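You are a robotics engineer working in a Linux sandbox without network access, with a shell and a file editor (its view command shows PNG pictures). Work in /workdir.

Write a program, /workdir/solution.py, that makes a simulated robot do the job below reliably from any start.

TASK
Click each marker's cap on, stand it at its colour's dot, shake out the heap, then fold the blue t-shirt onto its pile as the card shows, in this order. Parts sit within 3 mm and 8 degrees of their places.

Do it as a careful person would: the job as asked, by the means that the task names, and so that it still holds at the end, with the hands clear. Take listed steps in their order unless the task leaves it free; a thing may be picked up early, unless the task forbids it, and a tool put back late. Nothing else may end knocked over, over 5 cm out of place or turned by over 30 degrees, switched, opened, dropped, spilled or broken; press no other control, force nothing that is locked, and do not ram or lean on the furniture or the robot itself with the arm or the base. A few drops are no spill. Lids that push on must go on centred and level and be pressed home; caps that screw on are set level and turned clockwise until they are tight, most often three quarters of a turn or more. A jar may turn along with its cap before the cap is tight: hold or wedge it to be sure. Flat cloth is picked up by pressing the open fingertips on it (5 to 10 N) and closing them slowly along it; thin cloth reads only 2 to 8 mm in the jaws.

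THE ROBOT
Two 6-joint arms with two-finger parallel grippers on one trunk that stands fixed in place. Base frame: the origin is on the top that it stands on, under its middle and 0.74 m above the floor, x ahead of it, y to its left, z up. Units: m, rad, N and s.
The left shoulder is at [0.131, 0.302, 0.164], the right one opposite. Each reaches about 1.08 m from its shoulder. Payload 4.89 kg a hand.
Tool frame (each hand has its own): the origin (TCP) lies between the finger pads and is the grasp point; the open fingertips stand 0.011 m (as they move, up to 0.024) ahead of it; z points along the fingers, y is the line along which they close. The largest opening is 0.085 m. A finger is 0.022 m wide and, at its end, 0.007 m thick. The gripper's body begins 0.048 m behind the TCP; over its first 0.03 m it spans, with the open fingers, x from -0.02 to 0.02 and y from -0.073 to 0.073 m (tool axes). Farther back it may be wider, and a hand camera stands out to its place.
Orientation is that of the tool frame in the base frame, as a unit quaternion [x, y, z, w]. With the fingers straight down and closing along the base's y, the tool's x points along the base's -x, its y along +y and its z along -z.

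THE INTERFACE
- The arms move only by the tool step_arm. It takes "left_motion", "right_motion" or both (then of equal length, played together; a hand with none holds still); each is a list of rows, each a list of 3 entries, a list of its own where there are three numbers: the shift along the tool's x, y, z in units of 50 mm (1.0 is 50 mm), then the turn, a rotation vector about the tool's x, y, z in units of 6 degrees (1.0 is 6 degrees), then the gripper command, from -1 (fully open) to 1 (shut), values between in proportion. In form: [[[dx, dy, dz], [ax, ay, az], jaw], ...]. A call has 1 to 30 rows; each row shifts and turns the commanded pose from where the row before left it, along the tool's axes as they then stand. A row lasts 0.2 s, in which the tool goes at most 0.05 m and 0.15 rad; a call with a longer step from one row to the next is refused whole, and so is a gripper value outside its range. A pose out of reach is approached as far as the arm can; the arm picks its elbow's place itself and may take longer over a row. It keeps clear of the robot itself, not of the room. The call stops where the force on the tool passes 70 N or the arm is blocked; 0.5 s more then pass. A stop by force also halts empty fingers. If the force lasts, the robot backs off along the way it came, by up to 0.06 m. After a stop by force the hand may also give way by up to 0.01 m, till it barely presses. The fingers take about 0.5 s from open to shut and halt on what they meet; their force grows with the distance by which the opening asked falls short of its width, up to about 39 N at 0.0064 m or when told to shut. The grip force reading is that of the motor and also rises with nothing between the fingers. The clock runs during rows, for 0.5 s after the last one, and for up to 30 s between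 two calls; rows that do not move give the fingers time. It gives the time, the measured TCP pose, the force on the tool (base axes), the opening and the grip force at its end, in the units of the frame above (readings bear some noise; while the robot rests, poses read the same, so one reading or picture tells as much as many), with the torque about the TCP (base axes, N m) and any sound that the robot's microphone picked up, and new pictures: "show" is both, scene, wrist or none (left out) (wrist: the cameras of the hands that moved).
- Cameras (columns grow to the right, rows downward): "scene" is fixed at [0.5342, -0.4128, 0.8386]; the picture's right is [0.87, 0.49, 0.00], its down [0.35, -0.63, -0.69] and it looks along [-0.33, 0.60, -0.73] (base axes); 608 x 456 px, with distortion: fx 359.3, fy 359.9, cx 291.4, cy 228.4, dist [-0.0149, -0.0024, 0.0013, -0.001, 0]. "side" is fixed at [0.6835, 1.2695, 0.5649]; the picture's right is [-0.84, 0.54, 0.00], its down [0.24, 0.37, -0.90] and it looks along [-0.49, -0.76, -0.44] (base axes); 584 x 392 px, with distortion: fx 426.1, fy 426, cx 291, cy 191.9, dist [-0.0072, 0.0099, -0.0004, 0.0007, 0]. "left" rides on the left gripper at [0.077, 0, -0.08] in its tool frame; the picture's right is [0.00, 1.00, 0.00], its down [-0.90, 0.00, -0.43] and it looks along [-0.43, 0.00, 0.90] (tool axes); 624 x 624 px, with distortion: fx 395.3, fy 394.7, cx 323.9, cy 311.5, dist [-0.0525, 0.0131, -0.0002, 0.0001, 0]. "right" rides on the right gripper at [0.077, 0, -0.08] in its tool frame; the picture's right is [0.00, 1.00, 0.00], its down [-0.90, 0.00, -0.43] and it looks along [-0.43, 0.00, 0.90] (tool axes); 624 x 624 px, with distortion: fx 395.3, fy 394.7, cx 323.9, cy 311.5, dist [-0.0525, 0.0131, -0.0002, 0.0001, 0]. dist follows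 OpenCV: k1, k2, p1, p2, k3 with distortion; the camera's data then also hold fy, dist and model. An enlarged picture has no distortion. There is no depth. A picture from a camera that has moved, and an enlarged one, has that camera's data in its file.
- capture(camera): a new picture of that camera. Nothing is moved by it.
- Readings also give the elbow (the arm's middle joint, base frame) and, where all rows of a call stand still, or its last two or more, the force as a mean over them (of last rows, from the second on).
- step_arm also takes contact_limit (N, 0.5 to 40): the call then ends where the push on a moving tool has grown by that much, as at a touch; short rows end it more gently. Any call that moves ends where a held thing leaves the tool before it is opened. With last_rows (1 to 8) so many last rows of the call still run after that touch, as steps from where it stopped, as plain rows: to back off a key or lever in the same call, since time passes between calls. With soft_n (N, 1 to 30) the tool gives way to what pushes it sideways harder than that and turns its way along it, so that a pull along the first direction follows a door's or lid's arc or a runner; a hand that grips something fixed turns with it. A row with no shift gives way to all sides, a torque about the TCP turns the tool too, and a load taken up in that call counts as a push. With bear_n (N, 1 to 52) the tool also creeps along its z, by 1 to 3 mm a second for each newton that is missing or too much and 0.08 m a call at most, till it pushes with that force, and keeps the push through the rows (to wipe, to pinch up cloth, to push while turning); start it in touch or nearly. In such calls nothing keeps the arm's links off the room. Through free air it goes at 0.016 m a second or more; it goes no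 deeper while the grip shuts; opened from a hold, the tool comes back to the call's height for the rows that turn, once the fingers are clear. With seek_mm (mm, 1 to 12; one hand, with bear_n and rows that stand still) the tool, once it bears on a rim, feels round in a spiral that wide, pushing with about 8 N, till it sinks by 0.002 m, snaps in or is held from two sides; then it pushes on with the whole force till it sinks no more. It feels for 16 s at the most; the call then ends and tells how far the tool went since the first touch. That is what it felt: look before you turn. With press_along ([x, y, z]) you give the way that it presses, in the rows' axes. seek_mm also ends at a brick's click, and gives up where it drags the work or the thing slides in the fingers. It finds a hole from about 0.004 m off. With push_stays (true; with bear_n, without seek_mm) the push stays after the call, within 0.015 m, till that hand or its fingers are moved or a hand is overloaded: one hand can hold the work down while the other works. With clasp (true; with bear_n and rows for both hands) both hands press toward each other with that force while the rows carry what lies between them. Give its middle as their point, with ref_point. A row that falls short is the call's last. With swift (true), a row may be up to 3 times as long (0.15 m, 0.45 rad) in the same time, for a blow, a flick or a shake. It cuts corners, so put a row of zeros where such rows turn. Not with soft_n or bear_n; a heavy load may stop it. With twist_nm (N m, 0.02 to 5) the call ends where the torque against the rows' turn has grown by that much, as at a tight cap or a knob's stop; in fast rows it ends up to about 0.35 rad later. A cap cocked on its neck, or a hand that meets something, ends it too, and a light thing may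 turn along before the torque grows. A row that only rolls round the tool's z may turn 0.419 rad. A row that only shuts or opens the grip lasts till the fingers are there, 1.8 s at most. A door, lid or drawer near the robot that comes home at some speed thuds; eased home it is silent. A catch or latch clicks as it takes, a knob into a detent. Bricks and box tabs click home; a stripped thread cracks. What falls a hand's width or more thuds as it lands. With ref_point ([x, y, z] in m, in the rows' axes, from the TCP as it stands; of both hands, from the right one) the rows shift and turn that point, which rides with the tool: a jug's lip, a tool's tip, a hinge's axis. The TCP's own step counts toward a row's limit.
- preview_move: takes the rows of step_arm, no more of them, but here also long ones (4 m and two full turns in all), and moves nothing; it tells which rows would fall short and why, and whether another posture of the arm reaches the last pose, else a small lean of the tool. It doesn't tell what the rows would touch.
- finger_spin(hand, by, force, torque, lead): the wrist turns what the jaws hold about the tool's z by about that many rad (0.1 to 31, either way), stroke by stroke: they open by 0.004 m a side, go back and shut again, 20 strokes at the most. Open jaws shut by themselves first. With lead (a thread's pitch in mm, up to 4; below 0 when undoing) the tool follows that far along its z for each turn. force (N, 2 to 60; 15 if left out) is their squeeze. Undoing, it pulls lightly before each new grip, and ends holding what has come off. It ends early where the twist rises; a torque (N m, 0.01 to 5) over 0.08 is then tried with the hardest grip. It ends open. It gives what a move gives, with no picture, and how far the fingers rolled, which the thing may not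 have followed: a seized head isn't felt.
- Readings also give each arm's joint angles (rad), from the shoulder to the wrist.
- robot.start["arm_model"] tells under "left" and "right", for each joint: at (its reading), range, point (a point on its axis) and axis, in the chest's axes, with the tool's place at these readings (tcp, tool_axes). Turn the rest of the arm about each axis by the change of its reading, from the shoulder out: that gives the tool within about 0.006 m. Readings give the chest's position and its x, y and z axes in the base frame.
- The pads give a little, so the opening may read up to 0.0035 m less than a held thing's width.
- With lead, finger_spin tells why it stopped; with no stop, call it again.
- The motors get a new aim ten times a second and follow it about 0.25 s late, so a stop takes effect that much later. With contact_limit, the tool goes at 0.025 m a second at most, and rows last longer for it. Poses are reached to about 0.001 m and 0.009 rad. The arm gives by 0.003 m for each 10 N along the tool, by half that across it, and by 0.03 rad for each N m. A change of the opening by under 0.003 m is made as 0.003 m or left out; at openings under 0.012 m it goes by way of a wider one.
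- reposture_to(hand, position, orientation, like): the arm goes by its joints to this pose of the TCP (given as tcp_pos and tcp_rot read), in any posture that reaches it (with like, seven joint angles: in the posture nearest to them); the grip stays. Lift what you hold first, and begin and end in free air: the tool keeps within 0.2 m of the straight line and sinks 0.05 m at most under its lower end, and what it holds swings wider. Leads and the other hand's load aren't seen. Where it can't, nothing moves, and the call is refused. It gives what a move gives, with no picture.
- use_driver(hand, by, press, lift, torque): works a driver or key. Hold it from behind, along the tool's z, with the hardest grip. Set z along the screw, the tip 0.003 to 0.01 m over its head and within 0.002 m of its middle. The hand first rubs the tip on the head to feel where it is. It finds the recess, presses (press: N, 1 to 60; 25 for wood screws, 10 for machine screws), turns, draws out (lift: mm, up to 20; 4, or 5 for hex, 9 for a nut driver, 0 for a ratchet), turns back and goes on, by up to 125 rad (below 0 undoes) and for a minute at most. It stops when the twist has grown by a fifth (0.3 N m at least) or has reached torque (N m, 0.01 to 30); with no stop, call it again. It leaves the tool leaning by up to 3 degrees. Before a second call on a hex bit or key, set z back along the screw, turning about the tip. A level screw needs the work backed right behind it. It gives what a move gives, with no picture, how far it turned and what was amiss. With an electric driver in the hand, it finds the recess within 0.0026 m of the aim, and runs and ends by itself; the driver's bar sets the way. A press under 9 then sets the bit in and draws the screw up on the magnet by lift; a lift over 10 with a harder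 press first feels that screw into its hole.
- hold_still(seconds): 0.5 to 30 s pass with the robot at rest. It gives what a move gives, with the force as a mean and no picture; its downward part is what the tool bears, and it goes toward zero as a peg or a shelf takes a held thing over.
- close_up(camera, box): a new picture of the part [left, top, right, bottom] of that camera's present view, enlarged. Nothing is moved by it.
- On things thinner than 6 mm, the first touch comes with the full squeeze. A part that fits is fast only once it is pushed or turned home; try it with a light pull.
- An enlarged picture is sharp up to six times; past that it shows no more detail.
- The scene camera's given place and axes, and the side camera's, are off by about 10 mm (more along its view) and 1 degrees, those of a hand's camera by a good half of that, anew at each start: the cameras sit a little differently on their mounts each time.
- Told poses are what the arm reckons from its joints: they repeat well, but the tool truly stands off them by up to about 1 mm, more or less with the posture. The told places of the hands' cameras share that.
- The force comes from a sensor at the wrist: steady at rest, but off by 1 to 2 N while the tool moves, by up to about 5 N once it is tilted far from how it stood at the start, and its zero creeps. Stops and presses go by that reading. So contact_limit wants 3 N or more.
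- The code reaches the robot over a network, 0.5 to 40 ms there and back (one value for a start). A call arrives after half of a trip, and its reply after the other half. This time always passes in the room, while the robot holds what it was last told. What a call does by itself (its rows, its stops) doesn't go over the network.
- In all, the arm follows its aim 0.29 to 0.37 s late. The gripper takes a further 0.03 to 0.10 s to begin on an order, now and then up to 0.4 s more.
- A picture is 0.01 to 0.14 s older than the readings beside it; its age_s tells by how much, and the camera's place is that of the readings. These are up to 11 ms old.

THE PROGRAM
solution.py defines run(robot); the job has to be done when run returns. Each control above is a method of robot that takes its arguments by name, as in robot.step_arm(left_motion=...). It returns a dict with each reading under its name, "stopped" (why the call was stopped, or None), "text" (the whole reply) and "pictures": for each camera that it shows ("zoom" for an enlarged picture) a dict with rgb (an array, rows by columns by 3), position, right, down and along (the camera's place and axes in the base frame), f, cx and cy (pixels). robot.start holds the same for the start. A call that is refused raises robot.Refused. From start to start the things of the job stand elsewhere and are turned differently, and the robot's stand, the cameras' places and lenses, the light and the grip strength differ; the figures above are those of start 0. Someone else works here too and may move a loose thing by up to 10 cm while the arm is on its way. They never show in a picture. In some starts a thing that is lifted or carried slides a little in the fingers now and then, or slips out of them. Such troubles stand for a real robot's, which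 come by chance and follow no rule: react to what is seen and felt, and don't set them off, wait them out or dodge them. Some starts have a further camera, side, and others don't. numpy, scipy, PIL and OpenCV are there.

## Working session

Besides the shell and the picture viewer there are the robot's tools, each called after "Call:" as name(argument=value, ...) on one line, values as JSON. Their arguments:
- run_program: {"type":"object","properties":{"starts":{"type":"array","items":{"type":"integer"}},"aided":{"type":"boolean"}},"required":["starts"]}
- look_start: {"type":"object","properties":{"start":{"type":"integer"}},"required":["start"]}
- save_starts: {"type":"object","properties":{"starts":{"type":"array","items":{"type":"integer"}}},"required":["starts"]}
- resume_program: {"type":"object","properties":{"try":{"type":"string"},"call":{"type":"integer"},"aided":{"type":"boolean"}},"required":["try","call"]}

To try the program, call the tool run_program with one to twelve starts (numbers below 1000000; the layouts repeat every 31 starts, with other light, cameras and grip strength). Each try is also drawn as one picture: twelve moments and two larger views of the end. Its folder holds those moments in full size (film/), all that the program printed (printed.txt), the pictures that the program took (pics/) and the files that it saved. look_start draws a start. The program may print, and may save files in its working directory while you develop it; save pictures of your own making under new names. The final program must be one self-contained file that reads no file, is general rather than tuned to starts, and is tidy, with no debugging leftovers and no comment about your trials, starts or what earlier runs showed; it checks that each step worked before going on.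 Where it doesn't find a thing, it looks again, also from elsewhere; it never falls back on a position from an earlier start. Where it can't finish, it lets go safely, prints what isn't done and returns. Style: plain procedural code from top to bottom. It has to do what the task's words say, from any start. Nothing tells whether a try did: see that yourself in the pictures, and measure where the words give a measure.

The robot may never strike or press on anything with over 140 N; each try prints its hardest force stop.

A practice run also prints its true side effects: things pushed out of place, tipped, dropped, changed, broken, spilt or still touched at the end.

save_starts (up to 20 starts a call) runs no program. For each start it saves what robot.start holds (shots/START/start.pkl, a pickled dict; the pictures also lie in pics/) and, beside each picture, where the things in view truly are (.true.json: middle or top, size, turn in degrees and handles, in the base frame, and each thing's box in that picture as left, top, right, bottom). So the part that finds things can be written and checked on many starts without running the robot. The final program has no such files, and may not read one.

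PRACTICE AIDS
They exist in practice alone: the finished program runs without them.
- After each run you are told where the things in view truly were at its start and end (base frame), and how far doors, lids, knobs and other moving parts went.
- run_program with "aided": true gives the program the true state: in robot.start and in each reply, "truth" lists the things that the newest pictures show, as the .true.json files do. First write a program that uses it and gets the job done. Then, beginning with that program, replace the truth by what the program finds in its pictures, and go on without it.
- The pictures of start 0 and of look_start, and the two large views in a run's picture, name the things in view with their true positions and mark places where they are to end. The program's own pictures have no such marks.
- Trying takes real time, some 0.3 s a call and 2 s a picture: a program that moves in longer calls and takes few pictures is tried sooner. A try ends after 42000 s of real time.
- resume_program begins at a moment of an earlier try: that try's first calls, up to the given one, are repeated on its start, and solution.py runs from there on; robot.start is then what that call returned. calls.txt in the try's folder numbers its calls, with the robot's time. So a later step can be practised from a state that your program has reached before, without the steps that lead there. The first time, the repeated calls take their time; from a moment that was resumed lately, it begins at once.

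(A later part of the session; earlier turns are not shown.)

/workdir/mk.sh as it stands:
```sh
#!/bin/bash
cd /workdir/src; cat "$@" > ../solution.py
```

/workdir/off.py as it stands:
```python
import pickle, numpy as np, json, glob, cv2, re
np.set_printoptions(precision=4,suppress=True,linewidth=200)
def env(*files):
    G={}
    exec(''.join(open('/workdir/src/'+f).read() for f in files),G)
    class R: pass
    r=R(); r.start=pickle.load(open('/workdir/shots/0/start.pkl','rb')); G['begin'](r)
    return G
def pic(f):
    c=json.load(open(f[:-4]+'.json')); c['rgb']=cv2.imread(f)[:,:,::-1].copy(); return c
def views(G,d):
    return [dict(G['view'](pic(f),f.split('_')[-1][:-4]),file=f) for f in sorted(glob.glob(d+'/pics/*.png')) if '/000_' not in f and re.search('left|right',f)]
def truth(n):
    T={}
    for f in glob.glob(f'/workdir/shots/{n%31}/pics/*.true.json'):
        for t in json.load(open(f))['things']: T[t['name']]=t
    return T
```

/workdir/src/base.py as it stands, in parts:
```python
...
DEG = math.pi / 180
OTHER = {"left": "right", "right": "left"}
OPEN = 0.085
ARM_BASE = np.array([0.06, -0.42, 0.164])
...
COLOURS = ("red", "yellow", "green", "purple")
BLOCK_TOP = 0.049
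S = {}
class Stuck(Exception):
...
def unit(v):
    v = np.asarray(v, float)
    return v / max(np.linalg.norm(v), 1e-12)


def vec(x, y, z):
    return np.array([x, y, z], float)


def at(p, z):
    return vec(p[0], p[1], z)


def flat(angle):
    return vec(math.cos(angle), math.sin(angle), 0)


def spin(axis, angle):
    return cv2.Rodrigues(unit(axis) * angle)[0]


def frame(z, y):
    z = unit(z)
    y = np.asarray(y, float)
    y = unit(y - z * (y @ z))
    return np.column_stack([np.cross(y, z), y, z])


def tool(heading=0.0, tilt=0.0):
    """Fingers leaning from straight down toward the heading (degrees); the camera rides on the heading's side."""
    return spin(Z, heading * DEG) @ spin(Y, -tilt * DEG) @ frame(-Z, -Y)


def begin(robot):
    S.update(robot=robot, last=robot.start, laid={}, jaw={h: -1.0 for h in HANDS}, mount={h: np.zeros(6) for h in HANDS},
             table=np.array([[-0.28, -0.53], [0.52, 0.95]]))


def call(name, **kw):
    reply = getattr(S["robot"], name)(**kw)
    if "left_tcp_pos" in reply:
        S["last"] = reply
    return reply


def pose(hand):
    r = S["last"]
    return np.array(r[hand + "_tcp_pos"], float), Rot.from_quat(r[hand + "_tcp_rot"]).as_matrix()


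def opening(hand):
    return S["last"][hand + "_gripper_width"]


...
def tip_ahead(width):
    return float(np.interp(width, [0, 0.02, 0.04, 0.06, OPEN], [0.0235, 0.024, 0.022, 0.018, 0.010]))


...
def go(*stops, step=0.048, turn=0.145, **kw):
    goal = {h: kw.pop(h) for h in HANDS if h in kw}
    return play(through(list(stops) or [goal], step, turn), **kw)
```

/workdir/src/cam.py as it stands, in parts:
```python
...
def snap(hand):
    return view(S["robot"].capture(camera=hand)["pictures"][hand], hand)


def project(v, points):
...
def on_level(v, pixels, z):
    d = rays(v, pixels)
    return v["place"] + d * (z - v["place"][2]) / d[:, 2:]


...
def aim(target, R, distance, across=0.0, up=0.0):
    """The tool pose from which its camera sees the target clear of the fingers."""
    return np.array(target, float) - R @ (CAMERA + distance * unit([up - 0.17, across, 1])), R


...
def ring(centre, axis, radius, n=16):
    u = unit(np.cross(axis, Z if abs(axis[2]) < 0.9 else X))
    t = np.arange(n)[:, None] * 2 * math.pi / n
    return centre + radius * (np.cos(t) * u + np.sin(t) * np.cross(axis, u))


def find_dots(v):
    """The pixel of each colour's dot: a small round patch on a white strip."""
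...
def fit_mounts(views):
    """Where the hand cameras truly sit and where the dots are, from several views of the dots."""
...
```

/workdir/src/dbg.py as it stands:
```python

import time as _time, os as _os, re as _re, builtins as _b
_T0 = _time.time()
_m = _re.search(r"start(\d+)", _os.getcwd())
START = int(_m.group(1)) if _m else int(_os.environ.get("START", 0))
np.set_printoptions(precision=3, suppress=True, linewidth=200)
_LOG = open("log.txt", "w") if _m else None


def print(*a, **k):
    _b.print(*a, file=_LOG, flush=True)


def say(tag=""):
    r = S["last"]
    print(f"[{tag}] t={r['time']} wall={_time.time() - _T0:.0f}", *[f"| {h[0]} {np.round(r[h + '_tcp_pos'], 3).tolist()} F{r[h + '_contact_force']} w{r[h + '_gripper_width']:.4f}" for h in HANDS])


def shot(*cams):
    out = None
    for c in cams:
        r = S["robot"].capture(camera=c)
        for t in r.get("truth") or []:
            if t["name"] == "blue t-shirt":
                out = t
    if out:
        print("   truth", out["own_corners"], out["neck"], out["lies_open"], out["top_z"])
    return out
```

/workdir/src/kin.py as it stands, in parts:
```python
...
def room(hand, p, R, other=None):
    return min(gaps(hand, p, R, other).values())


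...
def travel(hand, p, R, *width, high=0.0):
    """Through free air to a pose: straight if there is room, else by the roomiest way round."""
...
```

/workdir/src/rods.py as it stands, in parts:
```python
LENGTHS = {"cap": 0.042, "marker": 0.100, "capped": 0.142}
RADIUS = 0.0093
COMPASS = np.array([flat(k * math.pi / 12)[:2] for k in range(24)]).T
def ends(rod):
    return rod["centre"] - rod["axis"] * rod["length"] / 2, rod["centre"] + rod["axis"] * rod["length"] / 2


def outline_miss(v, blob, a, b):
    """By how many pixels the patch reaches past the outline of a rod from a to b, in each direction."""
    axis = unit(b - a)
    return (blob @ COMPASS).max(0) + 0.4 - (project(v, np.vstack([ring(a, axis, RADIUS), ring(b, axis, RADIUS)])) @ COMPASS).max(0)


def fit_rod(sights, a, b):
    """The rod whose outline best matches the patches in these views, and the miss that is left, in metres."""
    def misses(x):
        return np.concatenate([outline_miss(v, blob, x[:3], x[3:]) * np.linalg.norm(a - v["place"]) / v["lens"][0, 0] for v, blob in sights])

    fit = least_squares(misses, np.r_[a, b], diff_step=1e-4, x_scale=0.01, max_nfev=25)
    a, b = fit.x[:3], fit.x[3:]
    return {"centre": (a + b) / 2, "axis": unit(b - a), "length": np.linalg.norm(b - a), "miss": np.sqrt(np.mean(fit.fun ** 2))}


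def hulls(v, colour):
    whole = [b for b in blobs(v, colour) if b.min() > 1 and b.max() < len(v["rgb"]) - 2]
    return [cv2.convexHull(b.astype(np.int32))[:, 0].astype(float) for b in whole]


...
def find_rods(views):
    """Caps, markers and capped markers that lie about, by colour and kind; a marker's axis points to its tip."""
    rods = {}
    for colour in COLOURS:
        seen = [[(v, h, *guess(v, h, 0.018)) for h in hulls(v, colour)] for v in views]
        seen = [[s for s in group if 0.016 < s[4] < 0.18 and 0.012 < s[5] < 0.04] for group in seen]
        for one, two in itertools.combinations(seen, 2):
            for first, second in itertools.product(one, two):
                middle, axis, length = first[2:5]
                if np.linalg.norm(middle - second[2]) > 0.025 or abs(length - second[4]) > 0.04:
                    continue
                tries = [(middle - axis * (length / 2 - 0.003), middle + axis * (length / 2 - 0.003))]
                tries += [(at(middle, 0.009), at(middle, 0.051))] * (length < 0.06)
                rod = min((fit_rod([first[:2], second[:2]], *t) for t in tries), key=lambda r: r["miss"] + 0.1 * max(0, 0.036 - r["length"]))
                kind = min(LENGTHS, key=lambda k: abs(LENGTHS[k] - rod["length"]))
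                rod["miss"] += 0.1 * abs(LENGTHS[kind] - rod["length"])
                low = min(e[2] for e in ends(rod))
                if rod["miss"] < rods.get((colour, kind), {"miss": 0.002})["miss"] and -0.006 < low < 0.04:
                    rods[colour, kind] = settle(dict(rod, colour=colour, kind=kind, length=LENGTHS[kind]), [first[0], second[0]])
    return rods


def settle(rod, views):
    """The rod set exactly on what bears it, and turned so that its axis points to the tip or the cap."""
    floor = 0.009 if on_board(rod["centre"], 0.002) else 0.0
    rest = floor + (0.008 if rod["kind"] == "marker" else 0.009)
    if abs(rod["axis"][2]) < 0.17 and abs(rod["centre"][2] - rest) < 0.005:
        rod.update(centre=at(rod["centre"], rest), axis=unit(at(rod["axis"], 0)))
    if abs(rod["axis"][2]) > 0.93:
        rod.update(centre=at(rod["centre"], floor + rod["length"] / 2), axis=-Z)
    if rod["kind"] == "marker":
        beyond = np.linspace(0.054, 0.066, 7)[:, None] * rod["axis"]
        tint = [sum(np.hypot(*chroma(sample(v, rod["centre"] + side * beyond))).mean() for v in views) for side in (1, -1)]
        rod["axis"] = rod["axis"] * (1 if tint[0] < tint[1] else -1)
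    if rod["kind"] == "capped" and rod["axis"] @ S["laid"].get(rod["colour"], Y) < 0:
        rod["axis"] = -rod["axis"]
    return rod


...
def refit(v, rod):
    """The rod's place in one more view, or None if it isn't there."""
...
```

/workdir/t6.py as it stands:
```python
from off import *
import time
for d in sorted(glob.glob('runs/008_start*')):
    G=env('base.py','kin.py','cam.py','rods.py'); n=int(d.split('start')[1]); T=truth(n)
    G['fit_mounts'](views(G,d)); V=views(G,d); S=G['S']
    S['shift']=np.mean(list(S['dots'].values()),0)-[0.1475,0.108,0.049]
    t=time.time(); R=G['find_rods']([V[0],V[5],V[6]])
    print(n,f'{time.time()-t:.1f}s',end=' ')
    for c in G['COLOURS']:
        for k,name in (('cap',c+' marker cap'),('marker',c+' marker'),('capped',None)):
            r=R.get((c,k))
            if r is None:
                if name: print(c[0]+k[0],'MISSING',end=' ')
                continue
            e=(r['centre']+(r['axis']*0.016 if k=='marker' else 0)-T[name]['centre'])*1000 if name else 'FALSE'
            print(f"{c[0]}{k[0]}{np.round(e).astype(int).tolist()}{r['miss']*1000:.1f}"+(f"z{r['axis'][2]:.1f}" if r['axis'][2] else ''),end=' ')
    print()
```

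View /workdir/tmp/a.png

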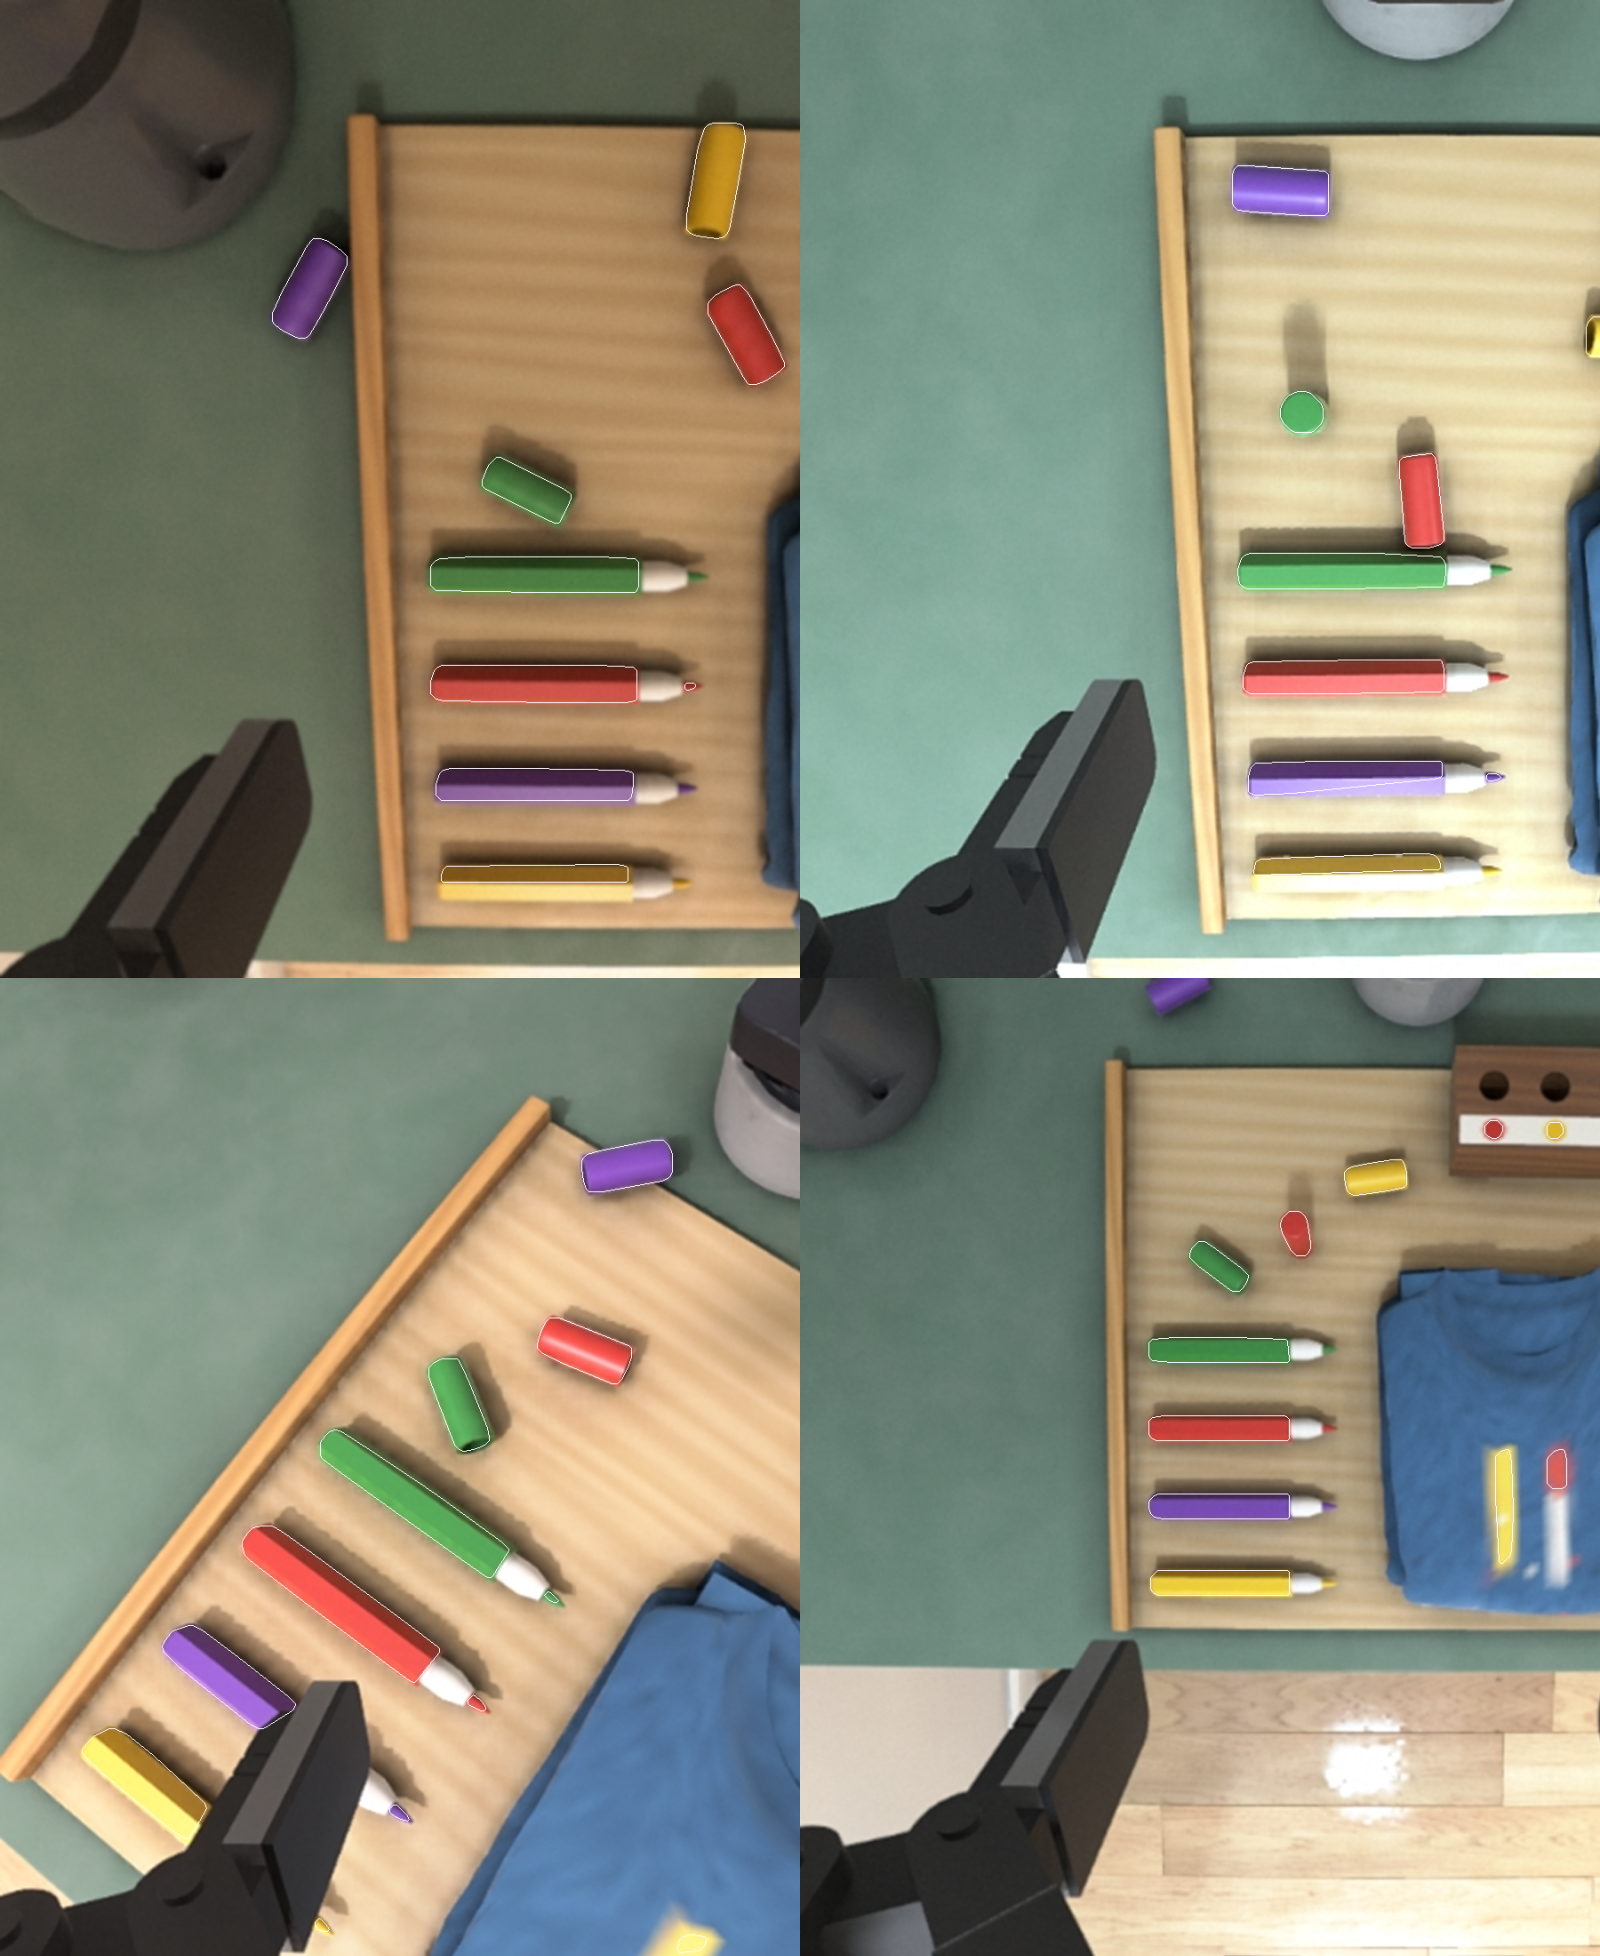

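```bash
cd /workdir; python3 - <<'EOF'
s=open('src/rods.py').read()
a=s.index('def fit_rod'); b=s.index('def hulls')
s=s[:a]+'''def fit_rod(sights, middle, axis, length):
    """The lying or standing rod whose outline best matches the patches in these views, and the miss that is left, in metres."""
    def rod(x):
        return {"centre": x[:3], "axis": spin(Z, x[3]) @ axis, "length": x[4] if axis[2] == 0 else length}

    def misses(x):
        return np.concatenate([outline_miss(v, blob, *ends(rod(x))) * np.linalg.norm(middle - v["place"]) / v["lens"][0, 0] for v, blob in sights])

    fit = least_squares(misses, np.r_[middle, 0, length], x_scale=[0.01, 0.01, 0.01, 0.3, 0.01], max_nfev=25)
    return dict(rod(fit.x), miss=np.sqrt(np.mean(fit.fun ** 2)))


'''+s[b:]
a=s.index('                tries = [(middle'); b=s.index('                kind = min(')
s=s[:a]+'''                tries = [(middle, axis, length - 0.004)] + [(at(middle, 0.03), -Z, LENGTHS["cap"])] * (length < 0.06)
                rod = min((fit_rod([first[:2], second[:2]], *t) for t in tries), key=lambda r: r["miss"] + 0.1 * max(0, 0.036 - r["length"]))
'''+s[b:]
s=s.replace('''                low = min(e[2] for e in ends(rod))
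                if rod["miss"] < rods.get((colour, kind), {"miss": 0.002})["miss"] and -0.006 < low < 0.04:''','''                if rod["miss"] < rods.get((colour, kind), {"miss": 0.002})["miss"] and 0.002 < rod["centre"][2] < 0.04:''')
a=s.index('    rest = floor'); b=s.index('    if rod["kind"] == "marker":\n        beyond')
s=s[:a]+'''    rest = floor + (rod["length"] / 2 if rod["axis"][2] else 0.008 if rod["kind"] == "marker" else 0.009)
    rod["level"] = abs(rod["centre"][2] - rest) < 0.005
    if rod["level"]:
        rod["centre"] = at(rod["centre"], rest)
'''+s[b:]
s=s.replace('''        for one, two in itertools.combinations(seen, 2):
            for first, second in itertools.product(one, two):
                middle, axis, length = first[2:5]
                if np''','''        for one, two in itertools.combinations(seen, 2):
            for first, second in itertools.product(one, two):
                middle, axis, length = first[2:5]
                if unit(middle - first[0]["place"]) @ unit(middle - second[0]["place"]) > 0.98:
                    continue
                if np''').replace("RADIUS = 0.0093","RADIUS = 0.0091")
open('src/rods.py','w').write(s)
s=open('t6.py').read()
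s=s.replace('''(f"z{r['axis'][2]:.1f}" if r['axis'][2] else '')''','''(f"z{r['axis'][2]:.1f}" if r['axis'][2] else '')+('' if r['level'] else '!')''').replace('V[0],V[5],V[6]','V[0],V[5],V[6],V[-1]')
open('t6.py','w').write(s)
EOF
python3 t6.py | sed 's/, /,/g'
```

```text
10 1.7s rc[0,0,-1]0.6 rm[1,0,0]0.9 yc[0,0,-1]0.7 ym MISSING gc[0,0,-1]0.9 gm[1,0,0]1.1 pc[0,0,-1]0.6 pm[1,0,0]1.1 
13 1.4s rc[1,-1,-1]0.5 rm[0,0,0]0.8 yc[-1,0,-1]0.6 ym MISSING gc[0,-1,-1]0.9 gm[1,-1,0]1.5 pc[0,-1,-1]0.8 pm[0,-1,0]1.4 
18 1.2s rc[-1,-1,0]0.7z-1.0 rm[0,-2,0]1.0 yc[-1,0,-1]0.5 ym MISSING gc[0,-1,-1]0.8 gm[0,-2,0]1.1 pc MISSING pm[0,-2,0]1.1 
19 1.6s rc[1,0,0]0.6 rm[1,0,0]0.7 yc[0,1,0]0.4 ym MISSING gc[0,0,-1]1.0 gm[0,0,0]1.3 pc[0,-1,0]0.6 pm[1,0,0]1.0 
21 1.3s rc[0,-1,-1]0.4 rm[1,-1,0]0.7 yc[0,-1,-1]0.5 ym MISSING gc[0,0,-1]0.9 gm[1,-1,0]1.3 pc MISSING pm[0,-1,0]1.6 
22 1.7s rc[1,0,-1]0.6 rm[1,0,0]1.0 yc[1,0,-1]0.5 ym MISSING gc[0,-1,0]0.8z-1.0 gm[2,0,0]1.3 pc[2,0,-1]0.5 pm MISSING 
25 1.4s rc[-1,0,-1]0.6 rm[0,0,0]0.8 yc[-1,1,-1]0.5 ym MISSING gc[0,-1,-1]1.2 gm[0,0,0]1.5 pc[0,0,0]1.3 pm[-1,-1,0]2.0 
3 1.7s rc[0,-1,-1]0.7 rm[0,0,0]0.8 yc[0,0,-1]0.7 ym MISSING gc[0,-2,0]1.1z-1.0 gm[1,-1,0]1.4 pc[0,0,-1]0.6 pm[1,-1,0]1.1 
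4 1.5s rc[-2,-1,-1]0.6 rm[0,-1,0]0.9 yc[-2,0,-1]0.5 ym MISSING gc[-2,-3,-5]1.1z-1.0! gm[0,-1,0]1.3 pc[1,-1,-1]0.5 pm[1,-1,0]1.2 
5 1.5s rc[0,-1,-1]0.6 rm[0,-1,0]0.8 yc[-1,1,-1]0.5 ym MISSING gc[0,0,-1]1.0 gm[1,-1,0]1.6 pc[-2,-1,-1]0.8 pm[0,-1,0]1.2 
6 1.5s rc[0,-1,-1]0.6 rm[0,-1,0]0.8 yc[0,0,-1]0.5 ym MISSING gc[0,-1,-1]1.0 gm[0,-1,0]1.5 pc[0,-1,-1]0.6 pm[1,-1,0]1.2 
9 1.5s rc[0,1,0]0.7 rm[0,0,0]0.8 yc MISSING ym MISSING gc[1,0,0]1.0 gm[1,0,0]1.3 pc[0,1,0]0.7 pm[1,0,0]1.3 
```

```bash
cd /workdir; python3 - <<'EOF'
s=open('src/rods.py').read()
s=s.replace('''    return (blob @ COMPASS).max(0) + 0.4 - (project(v, np.vstack([ring(a, axis, RADIUS), ring(b, axis, RADIUS)])) @ COMPASS).max(0)
''','''    miss = (blob @ COMPASS).max(0) - (project(v, np.vstack([ring(a, axis, RADIUS), ring(b, axis, RADIUS)])) @ COMPASS).max(0)
    return miss - 0.8 * np.clip(miss.mean(), -2.0, 0.5)
''')
open('src/rods.py','w').write(s)
EOF
python3 t6.py | sed 's/, /,/g' | head -7
cat > src/markers.py <<'EOF'


PARK = {"left": (vec(0.34, 0.72, 0.32), tool(180, 0)), "right": (vec(0.50, -0.30, 0.30), tool(180, 0))}
FIXED = np.array([[[0.085, -0.217, 0], [0.485, 0.213, 0.009]], [[0.083, -0.217, 0], [0.487, -0.206, 0.021]], [[0.083, 0.202, 0], [0.487, 0.213, 0.021]],
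                  [[0.093, 0.023, 0], [0.161, 0.193, BLOCK_TOP]], [[0.22, -0.032, 0], [0.475, 0.19, 0.052]]])


def hand_balls(p, R, width):
    """Spheres that cover the fingers, the gripper's body and its camera."""
    tip, half = tip_ahead(width), width / 2
    finger = [(x * (0.011 - r), half + r, tip - back, r) for back, r in [(0.0036, 0.0036), (0.011, 0.004), (0.02, 0.006), (0.032, 0.008)] for x in (-1, 0, 1)]
    finger += [(0, half + 0.016, tip - 0.05, 0.014), (0, 0.04 + 0.3 * half, -0.055, 0.02), (0, 0.02, -0.07, 0.022)]
    balls = np.array(finger + [(x, -y, z, r) for x, y, z, r in finger] + [(0, 0, -0.11, 0.044), (0, 0, -0.16, 0.044), (0.08, 0, -0.09, 0.028), (0.05, 0, -0.10, 0.025)])
    return p + balls[:, :3] @ R.T, balls[:, 3]


def clutter(centres, radii, but=()):
    """How far these spheres keep from the table and from what is on it."""
    boxes = FIXED + S["shift"]
    outside = np.maximum(boxes[None, :, 0] - centres[:, None], centres[:, None] - boxes[None, :, 1])
    far = [centres[:, 2], (np.linalg.norm(np.maximum(outside, 0), axis=2) + np.minimum(outside.max(2), 0)).min(1),
           np.hypot(centres[:, 0], centres[:, 1]) - np.where(centres[:, 2] < 0.14, 0.056, 0.03),
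           np.hypot(centres[:, 0] - ARM_BASE[0], np.abs(centres[:, 1]) + ARM_BASE[1]) - 0.08]
    for key, rod in S["rods"].items():
        if key not in but:
            reach = rod["length"] / 2 - 0.005
            along = np.clip((centres - rod["centre"]) @ rod["axis"], -reach, reach + 0.03 * (rod["kind"] == "marker"))
            far.append(np.linalg.norm(centres - rod["centre"] - along[:, None] * rod["axis"], axis=1) - 0.01)
    return float((np.min(far, axis=0) - radii).min())


def hover_over(p, R):
    return p - 0.045 * R[:, 2] + 0.03 * Z, R


def look_from(hand, target, choices, distance=0.3):
    """A picture of the target from the first of these (heading, tilt) choices that the arm has room for."""
    for heading, tilt in choices:
        p, R = aim(target, tool(heading, tilt), distance)
        if room(hand, p, R) > 0.012:
            travel(hand, p, R, OPEN, high=0.12)
            return [snap(hand)]
    return []


def park(hand):
    travel(hand, *PARK[hand], high=0.12)


def set_up_cameras():
    """Finds the marker block and measures, from its dots, how both hand cameras sit."""
    park("left")
    for place in [(0.42, -0.03, 0.40), (0.36, 0.10, 0.34), (0.40, -0.12, 0.34)]:
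        travel("right", vec(*place), tool(180, 24))
        views = [snap("right")]
        dots = find_dots(views[0])
        if len(dots) == len(COLOURS):
            break
    else:
        raise Stuck("the marker block's dots aren't found")
    middle = on_level(views[0], list(dots.values()), BLOCK_TOP).mean(0)
    for hand, turn, start in (("right", 1, 180), ("left", -1, 155)):
        S["table"] = np.array([[-0.33, -0.63], [0.52, 0.80]]) + middle[:2] - [0.1475, 0.108]
        for heading, tilt, distance, across in [(0, 12, 0.30, 0), (0, 45, 0.22, 0), (-55, 30, 0.21, 0.15), (5, 28, 0.24, -0.3)]:
            p, R = aim(middle, tool(start + turn * heading, tilt), distance, across, 0.1)
            if room(hand, p, R) > 0.005:
                travel(hand, p, R)
                views.append(snap(hand))
        park(hand)
    if fit_mounts(views) > 1.5:
        raise Stuck("the views of the dots don't agree")
    S["shift"] = at(np.mean(list(S["dots"].values()), axis=0) - [0.1475, 0.108, 0], 0)
    S["table"] = np.array([[-0.33, -0.63], [0.52, 0.80]]) + S["shift"][:2]


def survey(colours):
    """Looks over the board, from more and more sides, till each of these colours' marker and cap are found."""
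    ways = [((0.33, -0.10), 180, 22, 0.36), ((0.15, -0.12), 180, 10, 0.33), ((0.30, -0.12), 215, 38, 0.30), ((0.15, -0.12), 140, 35, 0.30),
            ((0.05, -0.04), 140, 12, 0.30), ((0.05, -0.04), 200, 30, 0.34), ((0.05, -0.17), 190, 30, 0.30), ((0.05, -0.02), 100, 25, 0.30),
            ((0.35, -0.28), 200, 15, 0.35), ((0.35, -0.28), 150, 40, 0.35), ((0.35, 0.15), 140, 15, 0.35), ((0.35, 0.15), 190, 40, 0.35)]
    views = []
    park("left")
    for k, (target, heading, tilt, distance) in enumerate(ways):
        views += look_from("right", at(target, 0.02) + S["shift"], [(heading + d, tilt + e) for e in (0, 15) for d in (0, -20, 20, -40)], distance)
        if k >= 3 and k % 2:
            S["rods"] = {key: rod for key, rod in S["rods"].items() if rod["kind"] == "standing"} | find_rods(views)
            print("survey", k, *[f"\n   {key} {r['centre']} {r['axis']} {r['miss']:.4f} {r['level']}" for key, r in S["rods"].items()])
            if all((c, "capped") in S["rods"] or {(c, "cap"), (c, "marker")} <= set(S["rods"]) for c in colours):
                return


def grasps(rod, hand, spots, leans, lengthwise=False):
    """Ways to take the rod at these spots along it, with the fingers along each lean: (clearance, place, axes, opening)."""
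    found = []
    for z, spot, side in itertools.product(leans, spots, (1, -1)):
        if abs(z @ rod["axis"]) > (0.3 if lengthwise else 0.85):
            continue
        across = unit(np.cross(z, rod["axis"]))
        R = frame(z - (z @ rod["axis"]) * rod["axis"], side * rod["axis"]) if lengthwise else frame(z, side * across)
        point = rod["centre"] + spot * (across if lengthwise else rod["axis"])
        size = rod["length"] if lengthwise else 0.0185
        free = min(room(hand, *pose_) for pose_ in [(point - 0.017 * R[:, 2], R), hover_over(point - 0.017 * R[:, 2], R)])
        for depth, gap in itertools.product((0.014, 0.011, 0.009, 0.0075, 0.006) if free > 0 else (), (0.008, 0.003)):
            p = point - (tip_ahead(size) - depth) * R[:, 2]
            near = min(clutter(*hand_balls(p, R, w), but=[(rod["colour"], rod["kind"])]) for w in (size, size + 2 * gap))
            if near > 0.001:
                found.append((min(free, 0.03) / 3 + min(depth, 0.009) + gap + 0.008 * -R[2, 2] - 0.3 * abs(spot - spots[0]), p, R, size + 2 * gap))
                break
    return sorted(found, key=lambda g: -g[0])


def lean(heading, tilt):
    return tool(heading, tilt)[:, 2]


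def pick(hand, rod, p, R, width):
    """Takes the rod; gives its middle and axis in the tool's axes, or None if it isn't in the fingers."""
    travel(hand, *hover_over(p, R), max(width, 0.04), high=0.10)
    seen = refit(snap(hand), rod)
    if seen is None:
        print("not there")
        return None
    turn = spin(Z, math.atan2(np.cross(rod["axis"], seen["axis"])[2], rod["axis"] @ seen["axis"]))
    p, R = seen["centre"] + turn @ (p - rod["centre"]), turn @ R
    print("pick", hand, rod["colour"], rod["kind"], "moved", seen["centre"] - rod["centre"], "z", R[:, 2], "x", R[:, 0], width)
    go({hand: (p - 0.03 * R[:, 2], R, width), "rows": 3})
    reply = go({hand: (p, R), "step": 0.005}, contact_limit=5)
    if reply["stopped"] and np.linalg.norm(pose(hand)[0] - p) > 0.003:
        go({hand: hover_over(p, R)})
        return None
    grip(hand, 0.0)
    q, Q = pose(hand)
    go({hand: (q + 0.015 * Z, Q), "step": 0.008}, {hand: (at(q, max(0.085, q[2] + 0.02)), Q)})
    say("lifted")
    del S["rods"][rod["colour"], rod["kind"]]
    if not holds(hand):
        grip(hand, 0.04)
        return None
    centre = Q.T @ (seen["centre"] - q)
    return dict(rod, centre=centre * [1, 0, 1], axis=Q.T @ seen["axis"])


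def grip(hand, width):
    go({hand: (*pose(hand), width)})


def holds(hand):
    return opening(hand) > 0.01


def holding(held, centre, axis, roll=0.0):
    """The tool pose that gives the held rod this middle and axis, with the fingers rolled by so much from their steepest."""
    mine = frame(held["axis"], Z if abs(held["axis"][2]) < 0.99 else X)
    R = spin(axis, roll * DEG) @ frame(axis, -Z if abs(axis[2]) < 0.99 else X) @ mine.T
    return centre - R @ held["centre"], R


def rod_balls(rod):
    a, b = ends(rod)
    return np.linspace(a, b + 0.03 * rod["axis"] * (rod["kind"] == "marker"), 8), np.full(8, 0.0095)


def lay_down(hand, held, wish=None):
    """Puts the held rod down flat where there is room, as near as can be to the wished (middle, axis)."""
    best = (-np.inf,)
    spots = [(vec(x, y, 0) + S["shift"], flat(a * DEG)) for x in (0.15, 0.19, 0.23, 0.285, 0.34, 0.395, 0.45) for y in (-0.16, -0.115, -0.07) for a in range(0, 360, 45)]
    for k, (spot, axis) in enumerate([wish] * (wish is not None) + spots):
        rod = dict(held, centre=at(spot, 0.0192), axis=axis)
        p, R = holding(held, rod["centre"], axis)
        centres, radii = rod_balls(rod)
        space = clutter(centres + 0.004 * Z, radii), clutter(*hand_balls(p + 0.003 * Z, R, opening(hand) + 0.012))
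        if min(space) > 0.0:
            wide = min(clutter(centres + 0.012 * Z, radii + 0.0), 0.012) + min([np.linalg.norm(r["centre"] - spot) for r in S["rods"].values()] + [0.07])
            both = min(room(hand, p, R), 0.03) + min(np.linalg.norm((spot - ARM_BASE)[:2]), 0.33) / 2
            score = wide + both + (wish is not None and k == 0)
            if room(hand, p, R) > 0.005 and score > best[0]:
                best = (score, p, R, rod)
    if len(best) == 1:
        raise Stuck("there is no room to put a thing down")
    _, p, R, rod = best
    travel(hand, p + 0.02 * Z, R, high=0.085)
    go({hand: (p - 0.002 * Z, R), "step": 0.004}, contact_limit=3)
    say("laid")
    grip(hand, opening(hand) + 0.014)
    go({hand: (pose(hand)[0] - 0.03 * R[:, 2], R)}, {hand: (at(hover_over(p, R)[0], 0.11), R)})
    S["rods"][rod["colour"], rod["kind"]] = dict(rod, level=True)
    S["laid"][rod["colour"]] = rod["axis"]


def take_cap(colour):
    """The cap in a hand, held across: (hand, cap), or None where it first had to be moved or was missed."""
    rod = S["rods"][colour, "cap"]
    leans = [lean(h, t) for t in (0, 15, 30, 45) for h in range(0, 360, 30 if t else 360)]
    for hand, lengthwise in itertools.product(("right", "left"), (False, True)[:1 + (rod["axis"][2] == 0)]):
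        ways = grasps(rod, hand, (0, 0.006, -0.006), leans, lengthwise)
        if ways:
            held = pick(hand, rod, *ways[0][1:])
            if held and (lengthwise or not rod["level"]):
                lay_down(hand, held)
                return None
            return held and (hand, held)
    raise Stuck(f"the {colour} cap can't be reached")


def meeting(cap_hand, cap, marker):
    """Where the two hands bring cap and marker together: the joint's place, the marker's way, and each hand's roll."""
    joint, hand = vec(0.34, -0.11, 0.085) + S["shift"], OTHER[cap_hand]
    best = (-np.inf,)
    for heading, mine, theirs in itertools.product(range(0, 360, 30), (-40, -20, 0, 20, 40), (-40, -20, 0, 20, 40)):
        way = flat(heading * DEG)
        a, b = holding(marker, joint - 0.05 * way, way, mine), holding(cap, joint + 0.021 * way, -way, theirs)
        score = min(room(hand, *a, b), room(cap_hand, *b, a), 0.05) - 0.0001 * (abs(mine) + abs(theirs))
        if score > best[0]:
            (c, r), (d, s) = hand_balls(*a, 0.03), hand_balls(*b, 0.04)
            score = min(score, (np.linalg.norm(c[:, None] - d[None], axis=2) - r[:, None] - s[None]).min(), 3 * clutter(c, r), 3 * clutter(d, s),
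                        room(cap_hand, b[0] + 0.06 * way, b[1], a))
            best = max(best, (score, way, a, b), key=lambda m: m[0])
    print("meeting", best[0], best[1], best[2][1][:, 2], best[3][1][:, 2])
    return best[1:]


def click_cap(colour):
    taken = take_cap(colour)
    if not taken:
        return False
    cap_hand, cap = taken
    hand = OTHER[cap_hand]
    v = snap(cap_hand)
    cap["axis"] = cap["axis"] * mouth_side(v, cap_hand, cap)
    rod = S["rods"][colour, "marker"]
    travel(cap_hand, *WAIT[cap_hand](), high=0.085)
    ways = grasps(rod, hand, (-0.015,), [-Z])
    marker = pick(hand, rod, *ways[0][1:])
    way, a, b = meeting(cap_hand, cap, marker)
    travel(hand, *a, high=0.085)
    travel(cap_hand, b[0] + 0.045 * way, b[1], high=0.085)
    snap(hand), snap(cap_hand)
    r = go({cap_hand: (b[0] - 0.004 * way, b[1]), "step": 0.004}, contact_limit=4)
    say("touch"); print("short by", (pose(cap_hand)[0] - b[0]) @ way, r["text"])
    for push in (15, 30, 45):
        r = call("step_arm", **{cap_hand + "_motion": [[[0, 0, 0], [0, 0, 0], 1.0]] * 5}, bear_n=push, press_along=(b[1].T @ -way).tolist())
        say("push"); print("short by", (pose(cap_hand)[0] - b[0]) @ way, (pose(hand)[0] - a[0]) @ way, r["text"][:400], {k: r[k] for k in r if "sound" in k})
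        if "click" in r["text"]:
            break
    snap(hand), snap(cap_hand)
    grip(cap_hand, 0.035)
    p, R = pose(cap_hand)
    go({cap_hand: (p - 0.05 * R[:, 2], R)})
    travel(cap_hand, *WAIT[cap_hand](), high=0.085)
    capped = dict(marker, kind="capped", length=LENGTHS["capped"], centre=marker["centre"] + 0.021 * marker["axis"])
    lay_down(hand, capped, (rod["centre"] + 0.021 * rod["axis"], rod["axis"]))
    travel(hand, *WAIT[hand](), high=0.10)
    return True


WAIT = {"right": lambda: (vec(0.46, -0.36 + max(S["shift"][1], -0.05), 0.10), pose("right")[1]), "left": lambda: (vec(0.45, 0.33, 0.12), pose("left")[1])}


def mouth_side(v, hand, cap):
    t = [t for t in S["robot"].start["truth"] if t["name"] == cap["colour"] + " marker cap"]
    print("cap truth", t, "held", cap["centre"], cap["axis"], pose(hand)[1] @ cap["axis"])
    return 1


def stand(colour):
    rod, hand = S["rods"][colour, "capped"], "right"
    hole = S["dots"][colour] - 0.0283 * X
    best = (-np.inf,)
    for tilt in (40, 30):
        for score, p, R, width in grasps(rod, hand, (0.02, 0.035), [unit(-Z - math.tan(tilt * DEG) * rod["axis"])]):
            held = dict(rod, centre=R.T @ (rod["centre"] - p), axis=R.T @ rod["axis"])
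            for roll in range(0, 360, 15):
                q, Q = holding(held, at(hole, 0.015 + 0.071), Z, roll)
                free = min(room(hand, q, Q), room(hand, q + 0.06 * Z, Q), 3 * clutter(*hand_balls(q, Q, 0.026)), 0.04)
                best = max(best, (free + score / 10, p, R, width, roll), key=lambda b: b[0])
    print("stand", colour, best[0], best[4])
    held = pick(hand, rod, *best[1:4])
    if not held:
        return False
    q, Q = holding(held, at(hole, BLOCK_TOP + 0.071), Z, best[4])
    p, R = pose(hand)
    travel(hand, at(p, 0.19), R)
    travel(hand, q + 0.04 * Z + 0.05 * unit(at(-Q[:, 2], 0)), Q)
    go({hand: (q + 0.025 * Z, Q)}, {hand: (q + 0.005 * Z, Q), "step": 0.01})
    snap(hand)
    go({hand: (q - 0.02 * Z, Q), "step": 0.003}, contact_limit=3)
    say("touch"); print("sunk", q - pose(hand)[0])
    if q[2] - pose(hand)[0][2] < 0.008:
        r = call("step_arm", **{hand + "_motion": [[[0, 0, 0], [0, 0, 0], 1.0]] * 3}, bear_n=6, seek_mm=4, press_along=(Q.T @ -Z).tolist())
        say("seek"); print("sunk", q - pose(hand)[0], r["text"][:300])
        snap(hand)
    p, Q = pose(hand)
    go({hand: (at(p, q[2] - 0.045), Q), "step": 0.004}, contact_limit=4)
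    say("down"); print("sunk", q - pose(hand)[0])
    grip(hand, 0.026)
    p, Q = pose(hand)
    go({hand: (p + 0.04 * unit(at(-Q[:, 2], 0)), Q), "step": 0.015}, {hand: (at(p + 0.09 * unit(at(-Q[:, 2], 0)), 0.18), Q)})
    S["rods"][colour, "standing"] = dict(rod, kind="standing", centre=at(hole, 0.085), axis=Z)
    return True
EOF
cat > src/y2.py <<'EOF'


def run(robot):
    begin(robot)
    S["rods"] = {}
    set_up_cameras()
    survey(COLOURS)
    T = {t["name"]: t for t in robot.start["truth"]}
    for colour in ("red", "green"):
        for attempt in range(3):
            if click_cap(colour):
                break
            survey([colour])
    survey(COLOURS)
    for colour in ("green", "red"):
        if (colour, "capped") in S["rods"]:
            stand(colour)
    look_from("right", at(S["dots"]["yellow"], 0.06), [(170, 50)])
EOF
./mk.sh base.py kin.py cam.py dbg.py rods.py markers.py y2.py; python3 -c "exec(open('solution.py').read())"
```

```text
10 1.8s rc[0,0,-1]0.5 rm[0,0,0]0.7 yc[0,0,-1]0.6 ym MISSING gc[0,0,-1]0.6 gm[0,0,0]0.8 pc[0,0,-1]0.5 pm[1,0,0]0.7 
13 1.3s rc[1,-1,-1]0.5 rm[0,0,0]0.7 yc[-1,0,-1]0.5 ym MISSING gc[0,0,-1]0.6 gm[1,-1,0]1.0 pc[0,-1,-1]0.6 pm[0,-1,0]1.1 
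18 1.1s rc[0,-1,0]0.5z-1.0 rm[0,-1,0]0.8 yc[-1,0,-1]0.4 ym MISSING gc[0,-1,-1]0.5 gm[0,-2,0]0.7 pc MISSING pm[-1,-1,0]0.9 
19 1.4s rc[1,0,0]0.5 rm[1,0,0]0.6 yc[-1,1,0]0.4 ym MISSING gc[0,0,-1]0.6 gm[1,0,0]0.8 pc[0,-1,0]0.6 pm[1,0,0]0.7 
21 1.1s rc[0,-1,-1]0.4 rm[1,-1,0]0.6 yc[0,-1,-1]0.6 ym MISSING gc[0,0,-1]0.6 gm[1,-1,0]0.8 pc[1,-1,-1]1.8! pm[0,-1,0]1.1 
22 1.7s rc[2,0,-1]0.5 rm[1,0,0]0.7 yc[1,0,-1]0.4 ym MISSING gc[0,0,0]0.5z-1.0 gm[2,0,0]0.8 pc[2,0,-1]0.5 pm[1,0,0]1.7 
25 1.2s rc[-1,0,-1]0.6 rm[0,0,0]0.7 yc[-1,1,-1]0.5 ym MISSING gc[0,-1,-1]0.7 gm[0,0,0]1.0 pc[0,1,0]1.1 pm[-1,-1,0]1.5 
```

```bash
cd /workdir; python3 - <<'EOF'
s=open('src/markers.py').read()
a=s.index('    way, a, b = meeting(cap_hand, cap, marker)'); b=s.index('    for push in (15, 30, 45):')
s=s[:a]+'''    for turn in range(2):
        way, a, b = meeting(cap_hand, cap, marker)
        travel(hand, *a, high=0.085)
        travel(cap_hand, b[0] + 0.045 * way, b[1], high=0.085)
        snap(hand), snap(cap_hand)
        r = go({cap_hand: (b[0] - 0.004 * way, b[1]), "step": 0.004}, contact_limit=4)
        say("touch"); print("short by", (pose(cap_hand)[0] - b[0]) @ way, r["text"][:200])
        if (pose(cap_hand)[0] - b[0]) @ way < 0.02:
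            break
        go({cap_hand: (b[0] + 0.07 * way, b[1])})
        travel(cap_hand, *WAIT[cap_hand](), high=0.085)
        cap["axis"] = -cap["axis"]
'''+s[b:]
open('src/markers.py','w').write(s)
EOF
./mk.sh base.py kin.py cam.py dbg.py rods.py markers.py y2.py
```

```text
(no output)
```

Call:
run_program(starts=[7], aided=true)

```text
start 7: the program crashed; ended at 70 s after 45 calls; force stops 0; side effects: marker red is still touched; marker red cap is still touched; picture: runs/009_start7/film.png
truly, at the start (base frame, m): red marker middle [0.34, -0.121, 0.017], turned 105.0 degrees; yellow marker middle [0.45, -0.121, 0.017], turned 105.0 degrees; green marker middle [0.285, -0.121, 0.017], turned 105.0 degrees; purple marker middle [0.395, -0.121, 0.017], turned 105.0 degrees; red marker cap middle [0.171, -0.009, 0.019], turned 131.0 degrees; yellow marker cap middle [0.152, -0.053, 0.019], turned 152.0 degrees; green marker cap middle [0.177, -0.137, 0.019], turned -172.0 degrees; purple marker cap middle [0.119, -0.176, 0.019], turned -58.0 degrees; blue t-shirt middle [0.072, 0.946, -0.005], its own corners (two of the hem, then the upper outer ends) [[0.066, 0.865, -0.038], [0.049, 0.942, -0.039], [0.171, 0.96, -0.039], [-0.002, 0.887, -0.037]], the middle of its top edge [0.126, 1.037, -0.038], 17% lying open; folded blue t-shirt middle [0.35, 0.081, 0.04], turned 91.0 degrees; folded blue t-shirt middle [0.342, 0.076, 0.019], turned 89.0 degrees; class board middle [0.285, -0.002, 0.011], turned 90.0 degrees; marker block middle [0.127, 0.108, 0.029], turned 90.0 degrees
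truly, at the end (base frame, m): red marker middle [0.341, -0.143, 0.085], turned 0.0 degrees; yellow marker middle [0.45, -0.121, 0.017], turned 104.0 degrees; green marker middle [0.285, -0.121, 0.017], turned 104.0 degrees; purple marker middle [0.395, -0.121, 0.017], turned 104.0 degrees; red marker cap middle [0.46, -0.357, 0.085], turned 103.0 degrees; yellow marker cap middle [0.151, -0.055, 0.019], turned -114.0 degrees; green marker cap middle [0.177, -0.14, 0.019], turned -73.0 degrees; purple marker cap middle [0.117, -0.178, 0.019], turned -147.0 degrees; blue t-shirt middle [0.072, 0.946, -0.005], its own corners (two of the hem, then the upper outer ends) [[0.066, 0.865, -0.038], [0.049, 0.942, -0.039], [0.171, 0.96, -0.039], [-0.002, 0.887, -0.037]], the middle of its top edge [0.126, 1.037, -0.038], 17% lying open; class board middle [0.285, -0.002, 0.011], turned 90.0 degrees; folded blue t-shirt middle [0.342, 0.076, 0.019], turned 89.0 degrees; folded blue t-shirt middle [0.35, 0.081, 0.04], turned 91.0 degrees; marker block middle [0.127, 0.108, 0.029], turned 90.0 degrees; green paint pan middle [0.255, -0.156, -0.339], turned 179.0 degrees
Traceback (most recent call last):
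  File "solution.py", line 780, in run
    if click_cap(colour):
       ~~~~~~~~~^^^^^^^^
  File "solution.py", line 701, in click_cap
    travel(cap_hand, b[0] + 0.045 * way, b[1], high=0.085)
    ~~~~~~^^^^^^^^^^^^^^^^^^^^^^^^^^^^^^^^^^^^^^^^^^^^^^^^
  File "solution.py", line 227, in travel
    raise Stuck(f"the {hand} arm finds no free way")
<run_path>.Stuck: the right arm finds no free way
```

```bash
cd /workdir; cat runs/009_start7/log.txt | cut -c1-330; ls runs/009_start7/pics/*.png | tail -4
```

```text
survey 3 
   ('red', 'marker') [ 0.34  -0.137  0.017] [0.002 1.    0.   ] 0.0008 True 
   ('red', 'cap') [ 0.171 -0.008  0.018] [-0.668  0.744  0.   ] 0.0005 True 
   ('yellow', 'marker') [ 0.449 -0.137  0.017] [-0.006  1.     0.   ] 0.0010 True 
   ('yellow', 'cap') [ 0.153 -0.053  0.018] [-0.905  0.426  0.   ] 0.0005 True 
   ('green', 'marker') [ 0.285 -0.137  0.017] [0.002 1.    0.   ] 0.0007 True 
   ('green', 'cap') [ 0.177 -0.138  0.018] [0.95  0.311 0.   ] 0.0007 True 
   ('purple', 'marker') [ 0.396 -0.137  0.017] [0.002 1.    0.   ] 0.0009 True 
   ('purple', 'cap') [ 0.12  -0.176  0.018] [-0.545  0.839  0.   ] 0.0005 True
pick right red cap moved [ 0.001 -0.001  0.   ] z [ 0.  0. -1.] x [-0.663  0.749  0.   ] 0.0345
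[lifted] t=52.4 wall=47 | l [0.34, 0.721, 0.32] F[-0.4, 0.2, 0.1] w0.0852 | r [0.172, -0.01, 0.086] F[0.4, -0.3, -0.7] w0.0188
cap truth [{'name': 'red marker cap', 'centre': [0.171, -0.009, 0.019], 'size': [0.019, 0.019, 0.042], 'yaw': 131.0, 'tilt': 90, 'foot_top_z': [0.009, 0.028]}] held [0.    0.    0.017] [ 1.    -0.001  0.005] [-0.663  0.749  0.   ]
pick left red marker moved [-0.    -0.001  0.   ] z [ 0.  0. -1.] x [-0.003  1.     0.   ] 0.0345
[lifted] t=67.6 wall=64 | l [0.339, -0.153, 0.085] F[-0.7, -0.3, -0.6] w0.0188 | r [0.462, -0.358, 0.101] F[0.3, 0.4, -0.5] w0.0188
meeting 0.03308792383461723 [0. 1. 0.] [-0.643  0.006 -0.766] [ 0.643 -0.005 -0.766]
runs/009_start7/pics/036_right.png
runs/009_start7/pics/038_right.png
runs/009_start7/pics/044_right.png
runs/009_start7/pics/049_left.png
```

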